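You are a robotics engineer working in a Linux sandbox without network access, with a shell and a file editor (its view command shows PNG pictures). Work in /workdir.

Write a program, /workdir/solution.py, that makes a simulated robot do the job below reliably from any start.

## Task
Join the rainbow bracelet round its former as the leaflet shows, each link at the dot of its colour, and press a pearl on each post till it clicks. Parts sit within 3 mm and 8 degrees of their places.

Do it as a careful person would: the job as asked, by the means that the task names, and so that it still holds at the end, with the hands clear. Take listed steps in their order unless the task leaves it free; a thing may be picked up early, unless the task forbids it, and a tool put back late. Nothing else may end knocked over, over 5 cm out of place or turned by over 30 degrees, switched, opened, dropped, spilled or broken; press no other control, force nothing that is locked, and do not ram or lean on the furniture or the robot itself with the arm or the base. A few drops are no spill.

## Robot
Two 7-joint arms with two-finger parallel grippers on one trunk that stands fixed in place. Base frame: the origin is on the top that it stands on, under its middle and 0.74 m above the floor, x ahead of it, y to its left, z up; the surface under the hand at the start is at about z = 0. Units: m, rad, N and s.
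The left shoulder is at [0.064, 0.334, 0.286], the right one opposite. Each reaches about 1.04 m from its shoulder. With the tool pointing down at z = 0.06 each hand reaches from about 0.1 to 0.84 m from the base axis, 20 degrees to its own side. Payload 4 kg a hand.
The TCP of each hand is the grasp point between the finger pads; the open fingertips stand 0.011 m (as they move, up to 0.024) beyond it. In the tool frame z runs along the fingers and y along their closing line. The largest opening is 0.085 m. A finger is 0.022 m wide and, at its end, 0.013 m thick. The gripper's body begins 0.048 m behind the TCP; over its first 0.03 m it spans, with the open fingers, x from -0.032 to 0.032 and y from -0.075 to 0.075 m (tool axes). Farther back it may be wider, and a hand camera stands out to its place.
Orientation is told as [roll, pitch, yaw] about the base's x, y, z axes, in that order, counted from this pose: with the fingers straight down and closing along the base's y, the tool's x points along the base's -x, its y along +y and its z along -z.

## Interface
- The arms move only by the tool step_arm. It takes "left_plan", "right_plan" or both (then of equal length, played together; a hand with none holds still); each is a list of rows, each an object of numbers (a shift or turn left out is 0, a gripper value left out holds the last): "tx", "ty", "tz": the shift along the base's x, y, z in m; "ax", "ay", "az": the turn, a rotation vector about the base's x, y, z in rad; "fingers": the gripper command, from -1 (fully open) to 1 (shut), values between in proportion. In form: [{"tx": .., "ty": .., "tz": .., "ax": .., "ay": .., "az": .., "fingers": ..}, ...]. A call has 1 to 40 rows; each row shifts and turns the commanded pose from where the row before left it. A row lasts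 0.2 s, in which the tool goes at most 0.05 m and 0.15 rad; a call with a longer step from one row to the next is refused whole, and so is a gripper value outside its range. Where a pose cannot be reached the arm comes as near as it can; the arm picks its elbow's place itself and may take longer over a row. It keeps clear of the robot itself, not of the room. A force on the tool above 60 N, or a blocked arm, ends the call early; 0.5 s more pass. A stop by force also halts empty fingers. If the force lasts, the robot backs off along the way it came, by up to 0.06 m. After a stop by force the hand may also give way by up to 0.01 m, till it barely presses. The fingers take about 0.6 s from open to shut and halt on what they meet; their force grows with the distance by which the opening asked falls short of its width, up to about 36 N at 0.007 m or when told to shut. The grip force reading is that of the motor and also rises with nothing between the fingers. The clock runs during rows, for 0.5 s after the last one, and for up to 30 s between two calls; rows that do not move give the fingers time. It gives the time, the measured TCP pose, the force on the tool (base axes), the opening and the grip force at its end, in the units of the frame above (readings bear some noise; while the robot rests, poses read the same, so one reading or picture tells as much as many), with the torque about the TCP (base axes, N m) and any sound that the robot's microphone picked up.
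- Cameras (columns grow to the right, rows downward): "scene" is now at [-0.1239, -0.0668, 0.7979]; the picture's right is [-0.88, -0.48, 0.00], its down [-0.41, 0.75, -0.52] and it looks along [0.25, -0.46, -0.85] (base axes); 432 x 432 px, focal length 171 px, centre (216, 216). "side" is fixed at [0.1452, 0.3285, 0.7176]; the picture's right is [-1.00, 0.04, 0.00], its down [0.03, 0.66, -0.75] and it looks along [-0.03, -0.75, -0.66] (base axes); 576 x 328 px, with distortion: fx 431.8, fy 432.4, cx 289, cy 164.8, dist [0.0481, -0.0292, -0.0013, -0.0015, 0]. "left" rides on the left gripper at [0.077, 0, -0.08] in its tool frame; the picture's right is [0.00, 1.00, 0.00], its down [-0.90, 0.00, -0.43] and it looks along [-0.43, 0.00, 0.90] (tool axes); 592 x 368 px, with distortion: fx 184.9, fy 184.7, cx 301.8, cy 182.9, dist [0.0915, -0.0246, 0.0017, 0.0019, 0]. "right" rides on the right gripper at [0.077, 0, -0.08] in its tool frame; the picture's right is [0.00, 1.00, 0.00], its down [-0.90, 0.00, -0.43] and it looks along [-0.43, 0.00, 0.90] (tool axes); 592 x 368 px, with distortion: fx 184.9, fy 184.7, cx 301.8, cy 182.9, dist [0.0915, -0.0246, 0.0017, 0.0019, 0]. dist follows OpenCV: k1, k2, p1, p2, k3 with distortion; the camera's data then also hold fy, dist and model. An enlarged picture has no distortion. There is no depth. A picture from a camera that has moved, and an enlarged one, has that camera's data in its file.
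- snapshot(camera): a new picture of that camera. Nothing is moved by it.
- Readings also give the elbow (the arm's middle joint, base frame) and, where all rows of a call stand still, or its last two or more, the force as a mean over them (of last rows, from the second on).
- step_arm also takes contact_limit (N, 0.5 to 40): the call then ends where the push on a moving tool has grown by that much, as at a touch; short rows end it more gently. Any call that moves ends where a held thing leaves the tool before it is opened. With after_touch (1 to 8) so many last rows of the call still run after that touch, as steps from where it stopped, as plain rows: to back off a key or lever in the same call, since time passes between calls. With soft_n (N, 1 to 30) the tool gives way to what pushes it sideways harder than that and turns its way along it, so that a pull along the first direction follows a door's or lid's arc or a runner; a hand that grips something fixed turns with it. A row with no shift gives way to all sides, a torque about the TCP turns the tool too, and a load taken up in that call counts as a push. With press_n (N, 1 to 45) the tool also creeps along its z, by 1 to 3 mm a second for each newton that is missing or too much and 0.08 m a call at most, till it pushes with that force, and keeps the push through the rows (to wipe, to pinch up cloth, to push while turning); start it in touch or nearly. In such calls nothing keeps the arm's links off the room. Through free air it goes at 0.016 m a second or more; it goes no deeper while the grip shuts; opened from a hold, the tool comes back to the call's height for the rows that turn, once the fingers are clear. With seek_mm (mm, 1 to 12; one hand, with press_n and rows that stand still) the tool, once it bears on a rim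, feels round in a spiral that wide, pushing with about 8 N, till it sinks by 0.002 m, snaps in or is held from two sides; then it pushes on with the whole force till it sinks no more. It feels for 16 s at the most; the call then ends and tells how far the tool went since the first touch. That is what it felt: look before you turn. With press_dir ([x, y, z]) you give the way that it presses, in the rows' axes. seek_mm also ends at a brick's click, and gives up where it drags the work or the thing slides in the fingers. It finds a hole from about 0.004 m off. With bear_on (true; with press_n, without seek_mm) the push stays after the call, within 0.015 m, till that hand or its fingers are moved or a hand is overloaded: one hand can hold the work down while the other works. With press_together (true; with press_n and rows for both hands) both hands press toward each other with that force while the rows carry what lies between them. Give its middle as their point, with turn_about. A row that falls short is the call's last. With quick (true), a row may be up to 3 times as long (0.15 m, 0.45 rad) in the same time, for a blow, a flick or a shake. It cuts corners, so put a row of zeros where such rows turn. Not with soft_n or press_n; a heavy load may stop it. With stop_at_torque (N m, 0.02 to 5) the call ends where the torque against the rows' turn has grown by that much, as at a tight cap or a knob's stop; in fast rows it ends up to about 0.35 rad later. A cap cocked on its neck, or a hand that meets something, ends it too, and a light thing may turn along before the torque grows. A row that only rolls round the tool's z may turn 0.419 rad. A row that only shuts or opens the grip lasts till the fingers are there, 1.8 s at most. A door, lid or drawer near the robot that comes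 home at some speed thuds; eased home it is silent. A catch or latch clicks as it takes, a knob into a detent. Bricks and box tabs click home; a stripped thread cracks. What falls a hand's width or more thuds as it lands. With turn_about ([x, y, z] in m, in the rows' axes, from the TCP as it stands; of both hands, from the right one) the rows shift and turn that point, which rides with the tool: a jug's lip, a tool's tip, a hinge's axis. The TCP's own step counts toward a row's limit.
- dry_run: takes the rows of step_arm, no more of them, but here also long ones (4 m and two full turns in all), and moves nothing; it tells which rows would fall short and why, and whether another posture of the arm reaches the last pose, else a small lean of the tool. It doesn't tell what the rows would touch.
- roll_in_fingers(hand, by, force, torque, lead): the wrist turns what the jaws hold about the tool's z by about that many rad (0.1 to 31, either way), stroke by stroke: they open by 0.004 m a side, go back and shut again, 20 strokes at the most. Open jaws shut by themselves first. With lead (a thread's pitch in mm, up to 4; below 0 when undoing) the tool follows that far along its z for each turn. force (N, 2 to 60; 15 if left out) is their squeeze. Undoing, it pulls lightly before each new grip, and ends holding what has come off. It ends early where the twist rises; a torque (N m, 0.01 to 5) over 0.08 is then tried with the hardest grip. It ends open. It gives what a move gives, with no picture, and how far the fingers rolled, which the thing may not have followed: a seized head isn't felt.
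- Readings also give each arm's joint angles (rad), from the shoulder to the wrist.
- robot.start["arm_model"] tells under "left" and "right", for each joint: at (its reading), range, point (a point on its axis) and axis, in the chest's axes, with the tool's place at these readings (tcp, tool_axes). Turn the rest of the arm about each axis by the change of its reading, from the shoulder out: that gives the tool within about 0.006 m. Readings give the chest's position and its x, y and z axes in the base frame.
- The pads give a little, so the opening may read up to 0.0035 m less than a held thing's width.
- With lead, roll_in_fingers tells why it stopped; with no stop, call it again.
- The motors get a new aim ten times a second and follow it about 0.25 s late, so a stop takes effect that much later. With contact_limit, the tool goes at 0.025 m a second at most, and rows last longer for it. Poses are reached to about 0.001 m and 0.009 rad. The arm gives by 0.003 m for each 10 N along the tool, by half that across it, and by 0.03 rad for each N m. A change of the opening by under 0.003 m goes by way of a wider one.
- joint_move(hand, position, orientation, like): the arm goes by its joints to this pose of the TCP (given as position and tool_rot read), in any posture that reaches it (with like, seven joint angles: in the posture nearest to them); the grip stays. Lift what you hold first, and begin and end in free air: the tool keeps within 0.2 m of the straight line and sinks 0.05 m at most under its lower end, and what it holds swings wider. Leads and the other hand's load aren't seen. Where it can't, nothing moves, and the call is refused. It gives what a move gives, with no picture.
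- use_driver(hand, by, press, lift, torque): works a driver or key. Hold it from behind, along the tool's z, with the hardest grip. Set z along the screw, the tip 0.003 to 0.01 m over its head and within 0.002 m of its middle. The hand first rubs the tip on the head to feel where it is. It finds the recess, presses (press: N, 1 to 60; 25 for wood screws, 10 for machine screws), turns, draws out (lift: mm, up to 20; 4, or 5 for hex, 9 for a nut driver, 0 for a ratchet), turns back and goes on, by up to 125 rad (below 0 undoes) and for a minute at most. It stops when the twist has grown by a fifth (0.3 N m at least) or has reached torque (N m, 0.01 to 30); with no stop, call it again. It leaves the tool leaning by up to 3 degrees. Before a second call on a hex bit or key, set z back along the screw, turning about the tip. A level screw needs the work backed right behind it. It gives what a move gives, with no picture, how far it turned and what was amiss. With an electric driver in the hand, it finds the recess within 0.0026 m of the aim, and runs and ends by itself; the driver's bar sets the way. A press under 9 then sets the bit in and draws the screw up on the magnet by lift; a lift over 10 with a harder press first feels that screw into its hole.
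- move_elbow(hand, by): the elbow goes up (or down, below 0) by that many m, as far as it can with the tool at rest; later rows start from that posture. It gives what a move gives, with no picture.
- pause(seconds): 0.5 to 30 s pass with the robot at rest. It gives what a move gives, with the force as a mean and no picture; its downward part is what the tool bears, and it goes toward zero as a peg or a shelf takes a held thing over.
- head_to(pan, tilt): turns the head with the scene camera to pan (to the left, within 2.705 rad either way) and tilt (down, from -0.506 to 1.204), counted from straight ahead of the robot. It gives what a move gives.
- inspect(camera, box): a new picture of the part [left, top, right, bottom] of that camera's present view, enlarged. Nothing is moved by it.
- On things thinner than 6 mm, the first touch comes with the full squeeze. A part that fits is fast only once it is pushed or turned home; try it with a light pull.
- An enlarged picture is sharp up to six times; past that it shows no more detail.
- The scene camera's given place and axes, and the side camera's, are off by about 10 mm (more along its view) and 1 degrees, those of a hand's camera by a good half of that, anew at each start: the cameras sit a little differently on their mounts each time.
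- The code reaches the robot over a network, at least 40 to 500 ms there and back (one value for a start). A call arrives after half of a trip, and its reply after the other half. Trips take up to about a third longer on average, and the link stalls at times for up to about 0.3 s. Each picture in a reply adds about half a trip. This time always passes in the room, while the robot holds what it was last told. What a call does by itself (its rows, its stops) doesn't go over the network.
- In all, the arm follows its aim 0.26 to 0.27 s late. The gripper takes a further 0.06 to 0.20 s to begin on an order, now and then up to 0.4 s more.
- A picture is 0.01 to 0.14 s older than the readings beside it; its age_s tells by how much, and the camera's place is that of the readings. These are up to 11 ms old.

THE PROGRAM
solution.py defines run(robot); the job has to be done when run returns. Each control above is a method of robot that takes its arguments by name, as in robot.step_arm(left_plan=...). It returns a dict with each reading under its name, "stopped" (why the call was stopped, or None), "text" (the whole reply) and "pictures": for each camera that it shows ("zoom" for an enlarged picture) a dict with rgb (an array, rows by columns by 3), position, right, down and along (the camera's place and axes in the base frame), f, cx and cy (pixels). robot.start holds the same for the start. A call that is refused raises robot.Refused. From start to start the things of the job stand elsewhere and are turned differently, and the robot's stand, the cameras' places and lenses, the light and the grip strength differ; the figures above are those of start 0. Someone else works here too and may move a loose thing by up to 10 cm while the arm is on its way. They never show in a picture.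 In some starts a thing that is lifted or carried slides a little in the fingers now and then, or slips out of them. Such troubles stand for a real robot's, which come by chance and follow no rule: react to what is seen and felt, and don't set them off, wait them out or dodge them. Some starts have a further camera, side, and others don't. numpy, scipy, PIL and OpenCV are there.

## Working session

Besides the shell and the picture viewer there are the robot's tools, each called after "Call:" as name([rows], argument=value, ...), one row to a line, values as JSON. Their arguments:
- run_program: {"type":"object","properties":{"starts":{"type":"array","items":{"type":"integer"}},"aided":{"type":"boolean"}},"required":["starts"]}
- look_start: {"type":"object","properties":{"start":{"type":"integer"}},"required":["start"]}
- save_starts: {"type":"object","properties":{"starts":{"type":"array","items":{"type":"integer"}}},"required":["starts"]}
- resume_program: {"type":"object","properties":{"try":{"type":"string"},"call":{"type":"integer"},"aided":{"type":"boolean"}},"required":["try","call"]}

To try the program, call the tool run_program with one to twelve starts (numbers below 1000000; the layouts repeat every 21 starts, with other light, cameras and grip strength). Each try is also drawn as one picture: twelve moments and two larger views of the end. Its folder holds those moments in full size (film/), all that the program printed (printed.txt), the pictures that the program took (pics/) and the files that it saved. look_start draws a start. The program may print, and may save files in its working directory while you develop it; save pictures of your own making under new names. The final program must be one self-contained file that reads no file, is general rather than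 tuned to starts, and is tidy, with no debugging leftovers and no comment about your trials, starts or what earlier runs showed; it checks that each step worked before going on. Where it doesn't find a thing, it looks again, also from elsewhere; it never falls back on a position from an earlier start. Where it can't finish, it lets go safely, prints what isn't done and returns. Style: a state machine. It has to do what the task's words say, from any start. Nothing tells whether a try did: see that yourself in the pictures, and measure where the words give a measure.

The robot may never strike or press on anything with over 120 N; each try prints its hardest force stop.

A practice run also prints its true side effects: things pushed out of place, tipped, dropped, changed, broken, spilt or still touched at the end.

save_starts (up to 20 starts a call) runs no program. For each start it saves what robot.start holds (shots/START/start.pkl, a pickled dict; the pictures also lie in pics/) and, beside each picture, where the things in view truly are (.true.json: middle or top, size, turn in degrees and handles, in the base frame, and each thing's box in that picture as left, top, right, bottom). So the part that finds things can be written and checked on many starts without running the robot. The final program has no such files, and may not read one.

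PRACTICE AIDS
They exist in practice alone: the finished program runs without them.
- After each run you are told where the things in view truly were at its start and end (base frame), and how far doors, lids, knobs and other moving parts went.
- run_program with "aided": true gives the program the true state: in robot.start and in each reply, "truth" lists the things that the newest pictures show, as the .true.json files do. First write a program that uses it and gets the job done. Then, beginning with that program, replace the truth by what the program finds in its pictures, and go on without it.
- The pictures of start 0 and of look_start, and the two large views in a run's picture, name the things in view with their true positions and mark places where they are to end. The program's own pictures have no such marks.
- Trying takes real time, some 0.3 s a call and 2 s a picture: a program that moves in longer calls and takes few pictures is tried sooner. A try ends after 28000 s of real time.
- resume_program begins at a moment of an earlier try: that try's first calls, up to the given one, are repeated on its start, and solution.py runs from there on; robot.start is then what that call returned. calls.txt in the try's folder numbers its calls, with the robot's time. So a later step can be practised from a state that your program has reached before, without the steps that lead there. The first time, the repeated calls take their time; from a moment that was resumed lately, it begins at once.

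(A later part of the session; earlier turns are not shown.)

```bash
cd /workdir && grep -v -E "identify" runs/021_start35/log.txt | awk '/REFUSED/{c++} c>=1' | cut -c1-210 | grep -v -E "CARRY|APPROACH|ALIGN|PICK" | head -60
```

```text
 200.8 c89   REFUSED joint_move it found no way there; nothing moved
 200.8 c89      from [1.332, 0.663, 0.005, 1.738, -0.351, 0.386, 1.166] to [1.484, 0.638, 0.029, 2.033, -0.265, -0.407, 0.134] open 0.0409 (161.3 -246.1 99.4 | -168.1 -19.4 -127.7) (162.1 -290.3 144.8 | 180.0 -
 200.8 c89      dry 10 every row is in reach
 204.1 c91   REFUSED joint_move it found no way there; nothing moved
 204.1 c91      from [1.14, 0.703, -0.468, 2.025, -0.677, -0.562, 0.709] to [1.477, 0.76, 0.019, 2.046, -0.212, -0.541, 0.074] open 0.0409 (162.6 -290.1 144.6 | -179.8 -50.3 -75.1) (162.1 -290.3 94.8 | 180.0 -5
 204.1 c91      dry 2 left hand would fall short: row 1, 2 (row 1: the arm would meet the robot's body; short by 0.008 m and 0.0 rad; another posture of the arm reaches the last pose)
 207.0 c92   !! Hindered the arm fell short
 207.0 c92 RECOVER l yellow link
 208.2 c93 LET_GO l yellow link
 219.8 c97   feel 4.0 reached False off [ 0.1 -0.2 35.9] [-0.3 -0.1  0. ] F [-0.2  0.1 -0.1] open 40.9
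 221.3 c98 RECOVER l yellow link
 225.0 c100 INSPECT_CLOSELY l yellow link
 243.3 c109   ring re 0.2/-0.5 bl 0.5/0.1 [25, 26] 0.74 0.80 0.5s
 243.3 c109 CHOOSE l yellow link
 243.3 c109 SEARCH l yellow link
 249.9 c123 CHOOSE l yellow link
 249.9 c123   plan left seat w41 lean -50 drop 0 cost 0.99 1.1s
 267.2 c128   again (216.0 -386.4 0.0 | 0.2 0.1 -74.9) was (216.3 -386.4 -0.0 | 0.1 -0.2 -75.2) v38 [0.83]
 271.1 c129   feel 4.0 reached True off [ 0.8  0.3 -0.6] [-0.  -0.1  0.2] F [-0.3  0.1  0.8] open 53.2
 272.8 c130   gripped 40.9
 278.7 c133   REFUSED joint_move it found no way there; nothing moved
 278.7 c133      from [1.354, 0.77, -0.003, 1.925, -0.105, -0.424, 0.066] to [1.477, 0.759, 0.02, 2.044, -0.213, -0.535, 0.075] open 0.0409 (213.1 -317.1 105.3 | -179.7 -49.9 -75.1) (162.1 -290.3 94.8 | 180.0 -
 278.7 c133      dry 2 every row is in reach
 280.2 c134   !! Hindered the arm fell short
 280.2 c134 RECOVER l yellow link
 281.4 c135 LET_GO l yellow link
 292.9 c139   feel 4.0 reached False off [ 0.4 -0.2 36. ] [-0.3 -0.1  0. ] F [-0.7 -0.5  0.4] open 40.9
 294.4 c140 RECOVER l yellow link
 298.1 c142 INSPECT_CLOSELY l yellow link
 316.7 c151   ring re 0.3/-0.9 bl 0.6/-0.1 [39, 40] 0.77 0.83 0.6s
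 316.7 c151 CHOOSE l yellow link
 316.7 c151 SEARCH l yellow link
 323.4 c165 CHOOSE l yellow link
 323.4 c165   plan left seat w41 lean -50 drop 0 cost 0.98 1.1s
 340.9 c170   again (216.0 -367.2 0.0 | 0.2 0.1 -75.2) was (216.2 -366.8 0.0 | 0.2 -0.1 -75.3) v52 [0.82]
 344.8 c171   feel 4.0 reached True off [-0.4  0.1 -0.6] [ 0.1 -0.   0.2] F [-0.9 -0.5  0.9] open 53.1
 346.4 c172   gripped 40.8
 352.0 c175   REFUSED joint_move it found no way there; nothing moved
 352.0 c175      from [1.333, 0.747, -0.016, 1.984, -0.084, -0.464, 0.063] to [1.477, 0.76, 0.019, 2.045, -0.213, -0.538, 0.074] open 0.0408 (213.8 -299.5 107.1 | -179.6 -49.9 -75.3) (162.1 -290.3 94.8 | 180.0 
 352.0 c175      dry 2 every row is in reach
 354.9 c178   in fingers moved [0.2 0.1 0.1] [-0.4  0.1 -0. ] open 40.8 v53 [0.76]
 354.9 c178 SET_DOWN l yellow link
 360.6 c179   feel 4.0 reached False off [ 1.3 -0.4 12.3] [-0.  -0.  -0.3] F [ 0.1  0.8 -0.4] open 40.8
 363.9 c182   in fingers moved [-0.  0. -0.] [-0.  0. -0.] open 40.8 v54 [0.76]
 363.9 c182 SET_DOWN l yellow link
 369.4 c183   feel 4.0 reached False off [0.1 0.3 4. ] [-0.4 -0.2  0.2] F [-0.2 -0.9  0.7] open 40.8
 369.4 c183 RELEASE l yellow link
 372.7 c185   !! Hindered the arm fell short
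 372.7 c185 RECOVER l yellow link
 375.2 c187   !! Hindered the arm fell short
 375.2 c187 RECOVER l yellow link
 377.7 c189 INSPECT_CLOSELY l yellow link
 379.4 c191     < joint_move stopped: stopped (left hand): the arm was blocked (hand on the robot's body); the commanded pose is now the measured one
 381.3 c191   !! Hindered stopped (left hand): the arm was blocked (hand on the robot's body); the commanded pose is now the measured one
 381.3 c191 RECOVER l yellow link
 383.6 c193 INSPECT_CLOSELY l yellow link
 384.9 c195     < joint_move stopped: stopped (left hand): the arm was blocked (arm near the robot's body); the commanded pose is now the measured one
 386.7 c195   !! Hindered stopped (left hand): the arm was blocked (arm near the robot's body); the commanded pose is now the measured one
 386.7 c195 RECOVER l yellow link
 389.0 c197 INSPECT_CLOSELY l yellow link
```

```bash
cd /workdir && grep -n -E "plan|!!|stopped: [a-z]|examine|identify pearl.*False|heard: [^s]|again None|no plan" runs/021_start31/log.txt | cut -c1-220 | head -70; grep -B6 -A1 '!!' runs/021_start37/log.txt | cut -c1-200;  grep -B6 '!! ' runs/021_start25/log.txt | cut -c1-200 | head -8
```

```text
20:  73.7 c46   plan left seat w14 lean 10 drop 0 cost 2.32 1.0s
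38: 115.9 c64   plan left STAGE (35.5 -148.8 -0.1 | 0.0 0.0 150.0) w41 lean 10 drop 0 cost 2.10 8.6s
51: 159.5 c78   plan left seat w41 lean -50 drop 0 cost 1.55 1.0s
58: 192.5 c89     < joint_move stopped: stopped (left hand): the held thing left the tool; the commanded pose is now the measured one
59: 194.9 c89   !! Hindered the part has slipped from its grip
77: 213.2 c113   plan left seat w14 lean -40 drop 0 cost 1.25 1.1s
92: 250.4 c130   plan left seat w48 lean -20 drop 12 cost 0.84 1.2s
108: 282.4 c148   plan left seat w48 lean -40 drop 12 cost 1.65 0.8s
124: 316.9 c166   plan left seat w48 lean -40 drop 12 cost 1.38 1.2s
155: 375.2 c200   plan left seat w13 lean 20 drop 0 cost 1.67 3.8s
162: 398.4 c209     < joint_move stopped: stopped (left hand): the held thing left the tool; the commanded pose is now the measured one
163: 403.2 c209   !! Hindered the part has slipped from its grip
174: 429.1 c230   identify pearl (-164.8 53.1 -0.1 | 0.0 0.0 0.0) False v69 [0.00]
175: 429.1 c231   identify pearl (165.4 -233.2 12.2 | -0.0 0.0 -0.0) False v70 [0.65]
176: 440.4 c237   examine pearl (164.9 -234.7 21.4 | -178.5 9.0 -0.6) v72 [0.67 0.76 0.40 0.58 0.34 0.60 0.52 0.55]
178: 440.4 c237   plan left seat w13 lean 30 drop 0 cost 1.52 4.0s
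196: 479.4 c255   plan left seat w13 lean 20 drop 0 cost 1.05 5.3s
214: 518.1 c274   plan left seat w13 lean 10 drop 0 cost 0.82 6.2s
232: 558.2 c293   plan left seat w13 lean 10 drop 0 cost 0.90 8.1s
247: 601.1 c310   !! Hindered the arm fell short
254: 629.0 c327   identify pearl (118.7 -279.5 12.3 | 0.1 -0.1 -0.0) False v92 [0.74]
255: 642.8 c335   examine pearl (120.6 -273.4 17.6 | 87.4 89.6 -3.2) v94 [0.54 0.59 0.43 0.57 0.43 0.52 0.39 0.53]
257: 642.8 c335   plan left seat w13 lean -30 drop 0 cost 0.58 9.9s
275: 686.9 c353   no plan 8.2s
277: 703.9 c359   identify pearl (164.9 -232.8 12.3 | -0.0 -0.0 0.0) False v100 [0.60]
278: 713.0 c365   examine pearl (168.3 -230.6 16.1 | 179.5 84.5 47.0) v102 [0.78 0.78 0.42 0.84 0.53 0.87 0.62 0.89]
280: 713.0 c365   no plan 8.1s
282: 729.3 c370   identify pearl (164.7 -232.4 12.3 | -0.0 -0.0 0.0) False v104 [0.60]
283: 738.3 c376   examine pearl (161.8 -238.5 15.3 | -3.3 81.6 49.2) v106 [0.83 0.83 0.47 0.94 0.69 0.78 0.62 0.79]
285: 738.3 c376   no plan 8.0s
287: 754.4 c381   identify pearl (164.9 -232.3 12.3 | -0.0 -0.0 0.0) False v108 [0.60]
288: 763.4 c387   examine pearl (167.3 -238.2 15.5 | 178.7 85.2 -46.7) v110 [0.73 0.73 0.37 0.84 0.72 0.84 0.57 0.83]
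290: 763.4 c387   no plan 8.6s
292: 780.2 c392   identify pearl (165.0 -232.4 12.2 | -0.0 -0.0 0.0) False v112 [0.61]
293: 789.2 c398   examine pearl (169.1 -237.1 16.9 | 174.6 86.5 -37.7) v114 [0.83 0.77 0.72 0.87 0.77 0.88 0.73 0.78]
295: 789.2 c398   no plan 8.4s
297: 805.6 c403   identify pearl (165.0 -232.3 12.2 | 0.0 -0.0 0.0) False v116 [0.60]
298: 814.6 c409   examine pearl (163.0 -238.8 15.5 | -0.4 83.7 60.8) v118 [0.83 0.84 0.54 0.90 0.68 0.77 0.75 0.88]
300: 814.6 c409   no plan 8.0s
302: 830.6 c414   identify pearl (164.8 -232.3 12.2 | -0.0 -0.0 -0.0) False v120 [0.60]
303: 839.5 c420   examine pearl (166.0 -234.2 21.3 | 178.8 11.4 1.5) v122 [0.86 0.90 0.46 0.71 0.69 0.37 0.61 0.68]
305: 839.5 c420   no plan 9.1s
307: 856.8 c425   identify pearl (165.1 -232.5 12.3 | -0.0 -0.0 0.0) False v124 [0.61]
308: 865.8 c431   examine pearl (169.5 -236.8 16.3 | 169.7 85.5 -39.3) v126 [0.77 0.77 0.63 0.87 0.73 0.88 0.72 0.81]
310: 865.8 c431   no plan 9.3s
312: 883.1 c436   identify pearl (165.0 -232.5 12.3 | -0.0 -0.0 0.0) False v128 [0.61]
313: 892.3 c442   examine pearl (168.7 -230.2 16.6 | 164.8 85.3 38.1) v130 [0.74 0.77 0.62 0.82 0.57 0.72 0.69 0.83]
315: 892.3 c442   no plan 8.4s
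317: 908.6 c447   identify pearl (164.7 -232.6 12.3 | -0.0 -0.0 0.0) False v132 [0.60]
318: 917.5 c453   examine pearl (168.3 -230.1 16.5 | 170.2 81.6 43.5) v134 [0.76 0.64 0.69 0.79 0.72 0.79 0.64 0.83]
320: 917.5 c453   no plan 8.3s
322: 933.9 c458   identify pearl (165.0 -232.5 12.3 | -0.0 -0.0 0.0) False v136 [0.60]
323: 942.9 c464   examine pearl (168.0 -230.5 18.0 | 179.3 77.1 46.4) v138 [0.81 0.83 0.70 0.90 0.71 0.88 0.78 0.91]
325: 942.9 c464   no plan 8.3s
327: 959.4 c469   identify pearl (164.9 -232.4 12.3 | -0.0 -0.0 0.0) False v140 [0.60]
328: 968.4 c475   examine pearl (168.6 -230.2 16.4 | 166.1 85.5 40.7) v142 [0.69 0.78 0.37 0.71 0.69 0.74 0.65 0.85]
330: 968.4 c475   no plan 8.2s
332: 984.7 c480   identify pearl (165.1 -232.4 12.2 | 0.0 -0.0 -0.0) False v144 [0.62]
333: 993.7 c486   examine pearl (168.3 -238.6 15.4 | 176.4 86.3 -49.3) v146 [0.27 0.55 0.31 0.63 0.66 0.70 0.53 0.69]
 331.9 c145 CHOOSE l orange link
 331.9 c145   plan left seat w48 lean -50 drop 12 cost 1.92 0.7s
 331.9 c145 APPROACH l green link
 343.3 c150   again (7.0 -224.4 0.6 | -0.0 -0.3 -159.2) was (6.1 -223.6 0.5 | 0.1 -0.0 -159.3) v38 [0.90]
 343.3 c150 PICK l green link
 345.5 c151   feel 4.0 reached False off [ 0.   0.1 25.4] [-0.2 -0.1 -0.2] F [-0.1  0.6 -0.5] open 59.6
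 345.5 c151   !! Hindered the fingers did not close on the green part as planned
 345.5 c151 RECOVER l green link
  91.7 c55 SET_DOWN l blue link
  97.1 c56   feel 4.0 reached False off [ 0.2  0.7 22.8] [-0.2  0.1 -0.2] F [ 0.1 -0.4 -1.2] open 13.7
  98.9 c57 ALIGN l blue link
 100.0 c59   in fingers moved [ 0.  0. -0.] [-0.  -0.  -0.1] open 13.7 v21 [0.80]
 100.0 c59 SET_DOWN l blue link
 105.3 c60   feel 4.0 reached False off [ 2.9  1.8 12.3] [-0.2  0.1  0.4] F [ 0.4  0.1 -0.6] open 13.7
 106.7 c61   !! Hindered the arm fell short
--
```

```bash
cd /workdir; wc -l dev/src/*.py; cat dev/src/10_base.py
```

```text
  280 dev/src/10_base.py
  240 dev/src/20_vision.py
  110 dev/src/22_finding.py
   71 dev/src/25_arm.py
  178 dev/src/30_hand.py
  152 dev/src/40_scene.py
  215 dev/src/50_planner.py
  180 dev/src/55_lookout.py
  288 dev/src/60_job.py
 1714 total
"""Builds the rainbow bracelet on its former and caps each post with a pearl.

The job is a state machine (class Job). One hand does the work, the other is parked. The hand's
camera is calibrated on the former's dots. Every part is located by fitting its shape to the
edges in enlarged pictures: before the pick, again in the fingers, and once more where it was put.
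"""
import contextlib
import functools
import itertools
from collections import Counter, namedtuple

import cv2
import numpy as np
from scipy.optimize import least_squares
from scipy.spatial.transform import Rotation

MM = 0.001
DEG = np.pi / 180
UP = np.array([0.0, 0.0, 1.0])

# The kit. Seen from above, the colours run clockwise round the former.
RING_COLOURS = ("red", "orange", "yellow", "green", "blue", "purple")
POST_COLOURS = ("red", "yellow", "blue")
LEAFLET_ORDER = ("blue", "yellow", "orange", "green", "purple")
RING_RADIUS = 36 * MM
CHORD_RADIUS = RING_RADIUS * np.cos(30 * DEG)
DOT_RING, DOT_RADIUS = 52 * MM, 5.5 * MM
DISC_RADIUS, DISC_HEIGHT = 66 * MM, 12.3 * MM
BOSS_RADIUS, BOSS_HEIGHT = 27.5 * MM, 6 * MM
PIN_HEIGHT = 3 * MM
LINK_HALF_WIDTH, LINK_HEIGHT, TAB_HEIGHT, BODY_ANGLE = 5.95 * MM, 20.7 * MM, 10.5 * MM, 18 * DEG
POST_RADIUS, POST_TIP_RADIUS, POST_HEIGHT, HOLE_RADIUS = 2.5 * MM, 1.5 * MM, 29 * MM, 3 * MM
PEARL_RADIUS, PEARL_HEIGHT, PEARL_SEAT_HEIGHT = 6.66 * MM, 11.3 * MM, 21.3 * MM
BRACELET_TOP = DISC_HEIGHT + PEARL_SEAT_HEIGHT + PEARL_HEIGHT
FELT_HEIGHT = 5 * MM
LEAFLET_WIDTH, LEAFLET_HEIGHT, LEAFLET_DEPTH, LEAFLET_LEAN = 0.42, 0.265, 0.195, 27 * DEG

# Colour: first hue, last hue (degrees), least saturation.
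HUES = {"red": (340, 9, 0.42), "orange": (10, 25, 0.56), "yellow": (39, 62, 0.40), "green": (95, 165, 0.27),
        "blue": (216, 242, 0.36), "purple": (248, 300, 0.26), "wood": (20, 40, 0.32)}


# ---------------------------------------------------------------- poses (4 x 4 matrices)

def rotation(vector):
    return Rotation.from_rotvec(vector).as_matrix()


def pose(position=(0, 0, 0), axes=np.eye(3)):
    matrix = np.eye(4)
    matrix[:3, :3], matrix[:3, 3] = axes, position
    return matrix


def shift(x=0.0, y=0.0, z=0.0):
    return pose((x, y, z))


def turn(x=0.0, y=0.0, z=0.0):
    return pose(axes=rotation([x, y, z]))


def inverse(matrix):
    return pose(-matrix[:3, :3].T @ matrix[:3, 3], matrix[:3, :3].T)


def apply(matrix, points):
    return np.asarray(points) @ matrix[:3, :3].T + matrix[:3, 3]


def carried(matrices, points):
    """The points under each of many poses."""
    return points @ matrices[:, :3, :3].transpose(0, 2, 1) + matrices[:, None, :3, 3]


def difference(start, end):
    """The shift and the rotation vector that lead from one pose to another, in base axes."""
    return end[:3, 3] - start[:3, 3], Rotation.from_matrix(end[:3, :3] @ start[:3, :3].T).as_rotvec()


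def interpolate(start, end, length, angle):
    """Poses after start up to end, at most that length and angle apart."""
    move, spin = difference(start, end)
    count = int(max(1, np.ceil(norm(move) / length), np.ceil(norm(spin) / angle)))
    return [pose(start[:3, 3] + move * k / count, rotation(spin * k / count) @ start[:3, :3])
            for k in range(1, count + 1)]


def norm(vectors):
    return np.linalg.norm(vectors, axis=-1)


def unit(vectors):
    return vectors / (norm(vectors)[..., None] + 1e-12)


def polar(radius, angle, z=0.0):
    radius, angle, z = np.broadcast_arrays(radius, angle, z)
    return np.stack([radius * np.cos(angle), radius * np.sin(angle), z], -1)


def bearing(vector):
    return np.arctan2(vector[1], vector[0])


def wrap(angle):
    return (angle + np.pi) % (2 * np.pi) - np.pi


def tilt(matrix):
    return np.arccos(np.clip(matrix[2, 2], -1, 1))


def prism_distance(flat, z, bottom, top):
    """Signed distance to an upright prism, given the signed distance to its ground plan."""
    tall = np.maximum(bottom - z, z - top)
    return np.hypot(np.maximum(flat, 0), np.maximum(tall, 0)) + np.minimum(np.maximum(flat, tall), 0)


def cylinder_distance(points, centre, radius, bottom, top):
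    return prism_distance(norm(points[..., :2] - centre[:2]) - radius, points[..., 2], bottom, top)


def box_distance(points, centre, half_sizes):
    excess = np.abs(points - centre) - half_sizes
    return norm(np.maximum(excess, 0)) + np.minimum(excess.max(-1), 0)


def capsule_distance(points, start, end, radius):
    along = np.clip((points - start) @ (end - start) / ((end - start) @ (end - start)), 0, 1)
    return norm(points - start - along[..., None] * (end - start)) - radius


# ---------------------------------------------------------------- shapes of the parts

# A way to hold a part: the closing line, the point held, the width there, how far the fingers' lowest corner
# stays over the foot of the upright part (None: only for a part that has fallen over), how much less good it
# is than the best grip, and by how many mm the fingers may be set aside and higher.
Grip = namedtuple("Grip", "axis point width low cost variants")
CENTRED, SHIFTED = ((0, 0), (0, 2)), ((0, 0), (0, 2), (3.5, 0), (-3.5, 0))


class LinkShape:
    """An arc of the ring. Origin: at its foot, midway between its posts or holes; x points outward."""

    middle = np.array([2.4 * MM, 0, LINK_HEIGHT / 2])
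    arc_centre = np.array([-CHORD_RADIUS, 0, 0])
    joints = np.array([[0, -RING_RADIUS / 2, 0], [0, RING_RADIUS / 2, 0]])

    def __init__(self, has_posts):
        self.has_posts = has_posts
        self.tab = (0.0, TAB_HEIGHT) if has_posts else (TAB_HEIGHT, LINK_HEIGHT)
        self.radii = (RING_RADIUS - LINK_HALF_WIDTH, RING_RADIUS + LINK_HALF_WIDTH)
        self.fixed_curves = self._fixed_curves()
        self.pieces = self._convex_pieces()
        self.corners = np.concatenate(self.pieces)
        self.radius = norm(self.corners - self.middle).max()
        length = RING_RADIUS + 2 * LINK_HALF_WIDTH
        across = Grip([1, 0, 0], [3.6 * MM, 0, LINK_HEIGHT], 14.4 * MM, 8.5 * MM, 0.5 * has_posts, CENTRED)
        by_posts = Grip([0, 1, 0], [0, 0, 21 * MM], RING_RADIUS + 2 * POST_RADIUS, 13 * MM, 0.0, SHIFTED)
        by_low_ends = Grip([0, 1, 0], [0, 0, 7 * MM], length, None, 0.0, SHIFTED)
        by_high_ends = Grip([0, 1, 0], [0, 0, 17 * MM], length, 10.5 * MM, 0.0, SHIFTED)
        self.grips = [across, by_posts, by_low_ends] if has_posts else [across, by_high_ends]

    def _on_arc(self, radius, angle, z):
        return self.arc_centre + polar(radius, angle, z)

    def _fixed_curves(self):
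        curves = [self._on_arc(radius, np.linspace(-BODY_ANGLE, BODY_ANGLE, 15), z)
                  for radius in self.radii for z in (0, LINK_HEIGHT)]
        step_end = LINK_HEIGHT if self.has_posts else 0.0
        for side, joint in zip((-1, 1), self.joints):
            for z in self.tab:
                curves += [self._on_arc(radius, side * np.linspace(BODY_ANGLE, 30 * DEG, 7), z) for radius in self.radii]
                curves.append(joint + polar(LINK_HALF_WIDTH, side * np.linspace(30, 210, 17) * DEG, z))
            curves += [self._on_arc(np.linspace(*self.radii, 9), side * BODY_ANGLE, z) for z in (step_end, TAB_HEIGHT)]
            curves += [self._on_arc(radius, side * BODY_ANGLE, np.linspace(step_end, TAB_HEIGHT, 9)) for radius in self.radii]
            if not self.has_posts:
                curves += [joint + polar(HOLE_RADIUS, np.linspace(0, 2 * np.pi, 21), z) for z in self.tab]
        return curves

    def _convex_pieces(self):
        def sector(first, last, heights):
            return np.array([self._on_arc(r, a, z) for r in self.radii for a in (first, last) for z in heights])

        cuts = np.linspace(-BODY_ANGLE, BODY_ANGLE, 4)
        pieces = [sector(a, b, (0, LINK_HEIGHT)) for a, b in zip(cuts, cuts[1:])]
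        for side, joint in zip((-1, 1), self.joints):
            end = [joint + polar(LINK_HALF_WIDTH, side * np.linspace(30, 210, 7) * DEG, z) for z in self.tab]
            pieces.append(np.concatenate([sector(side * BODY_ANGLE, side * 30 * DEG, self.tab)] + end))
            if self.has_posts:
                pieces.append(np.concatenate([joint + polar(POST_RADIUS, np.arange(8) * 45 * DEG, z)
                                              for z in (TAB_HEIGHT, POST_HEIGHT)]))
        return pieces

    @property
    def coloured_pieces(self):
        return [piece for piece in self.pieces if piece[:, 2].max() <= LINK_HEIGHT]

    def distance(self, points):
        x, y, z = points[..., 0], np.abs(points[..., 1]), points[..., 2]
        radius, angle = np.hypot(x + CHORD_RADIUS, y), np.arctan2(y, x + CHORD_RADIUS)
        band, from_joint = np.abs(radius - RING_RADIUS) - LINK_HALF_WIDTH, np.hypot(x, y - RING_RADIUS / 2)
        tabs = prism_distance(np.where(angle < 30 * DEG, band, from_joint - LINK_HALF_WIDTH), z, *self.tab)
        body = prism_distance(np.maximum(band, (angle - BODY_ANGLE) * radius), z, 0, LINK_HEIGHT)
        if self.has_posts:
            return np.minimum(np.minimum(tabs, body), prism_distance(from_joint - POST_RADIUS, z, 0, POST_HEIGHT - MM))
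        return np.maximum(np.minimum(tabs, body), HOLE_RADIUS - from_joint)

    def contour(self, eye):
        """The edges seen from eye: points, tangents, and which of them border on the link's colour."""
        curves, steel = list(self.fixed_curves), []
        for joint in self.joints:
            heading, reach = bearing(eye - joint), max(norm((eye - joint)[:2]), 7 * MM)
            for side in (-1, 1):
                graze = heading + side * np.arccos(LINK_HALF_WIDTH / reach)
                if wrap(graze * np.sign(joint[1]) - 120 * DEG) ** 2 < (90 * DEG) ** 2:
                    curves.append(joint + polar(LINK_HALF_WIDTH, graze, np.linspace(*self.tab, 9)))
                if self.has_posts:
                    graze = heading + side * np.arccos(POST_RADIUS / reach)
                    steel.append(joint + polar(POST_RADIUS, graze, np.linspace(TAB_HEIGHT, POST_HEIGHT - MM, 13)))
            if self.has_posts:
                steel.append(joint + polar(POST_TIP_RADIUS, np.linspace(0, 2 * np.pi, 11), POST_HEIGHT))
        points = np.concatenate([(c[1:] + c[:-1]) / 2 for c in curves + steel])
        tangents = unit(np.concatenate([c[1:] - c[:-1] for c in curves + steel]))
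        coloured = np.arange(len(points)) < sum(len(c) - 1 for c in curves)
        sight = points[:, None] + unit(eye - points)[:, None] * (np.geomspace(0.6, 50, 24) * MM)[:, None]
        seen = self.distance(sight).min(1) > -0.15 * MM
        return points[seen], tangents[seen], coloured[seen]


class PearlShape:
    """A rounded barrel with its hole below. Origin: the middle of its foot."""

    middle = np.array([0, 0, PEARL_HEIGHT / 2])
    profile = np.array([[4.68, 0], [5.6, 0.7], [6.2, 1.6], [6.56, 3], [6.66, 5], [6.61, 7], [6.4, 8.2], [5.95, 9.2],
                        [5.2, 10.1], [4.27, 10.7], [2.54, 11.15], [0, 11.3]]) * MM
    radius = 8 * MM
    grips = [Grip([0, 1, 0], [0, 0, 6 * MM], 2 * PEARL_RADIUS, 1.8 * MM, 0.0, ((0, 0), (0, 1.2), (2, 0), (-2, 0)))]

    def __init__(self):
        self.corners = np.concatenate([polar(r, np.arange(12) * 30 * DEG, z) for r, z in self.profile])

    def distance(self, points):
        rounding = 2.5 * MM
        return cylinder_distance(points, np.zeros(2), PEARL_RADIUS - rounding, rounding, PEARL_HEIGHT - rounding) - rounding

    def contour(self, eye):
        sight = unit(eye - self.middle)
        across = unit(np.cross(sight, UP + [1e-3, 0, 0]))
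        angles = np.arange(60)[:, None] * 6 * DEG
        normals = np.cos(angles) * across + np.sin(angles) * np.cross(sight, across)
        support = np.stack([norm(normals[:, :2]), normals[:, 2]], 1) @ self.profile.T
        radius, z = self.profile[support.argmax(1)].T
        points = polar(radius, np.arctan2(normals[:, 1], normals[:, 0]), z)
        return points, np.cross(normals, sight), np.zeros(len(points), bool)


POST_LINK, HOLE_LINK, PEARL = LinkShape(True), LinkShape(False), PearlShape()


def shape_of(kind):
    return PEARL if kind == "pearl" else POST_LINK if kind in POST_COLOURS else HOLE_LINK


def dot_places(former):
    return apply(former, polar(DOT_RING, -60 * DEG * np.arange(6)))


def seat_of(former, colour):
    return former @ turn(z=-60 * DEG * RING_COLOURS.index(colour)) @ shift(x=CHORD_RADIUS)


def pearl_seats(former):
    return [former @ pose(polar(RING_RADIUS, (30 - 60 * post) * DEG, PEARL_SEAT_HEIGHT)) for post in range(6)]


def resting(shape, place, floor):
    """The pose, moved up or down so that the part stands on a floor of that height."""
    return shift(z=floor - apply(place, shape.corners)[:, 2].min()) @ place
```

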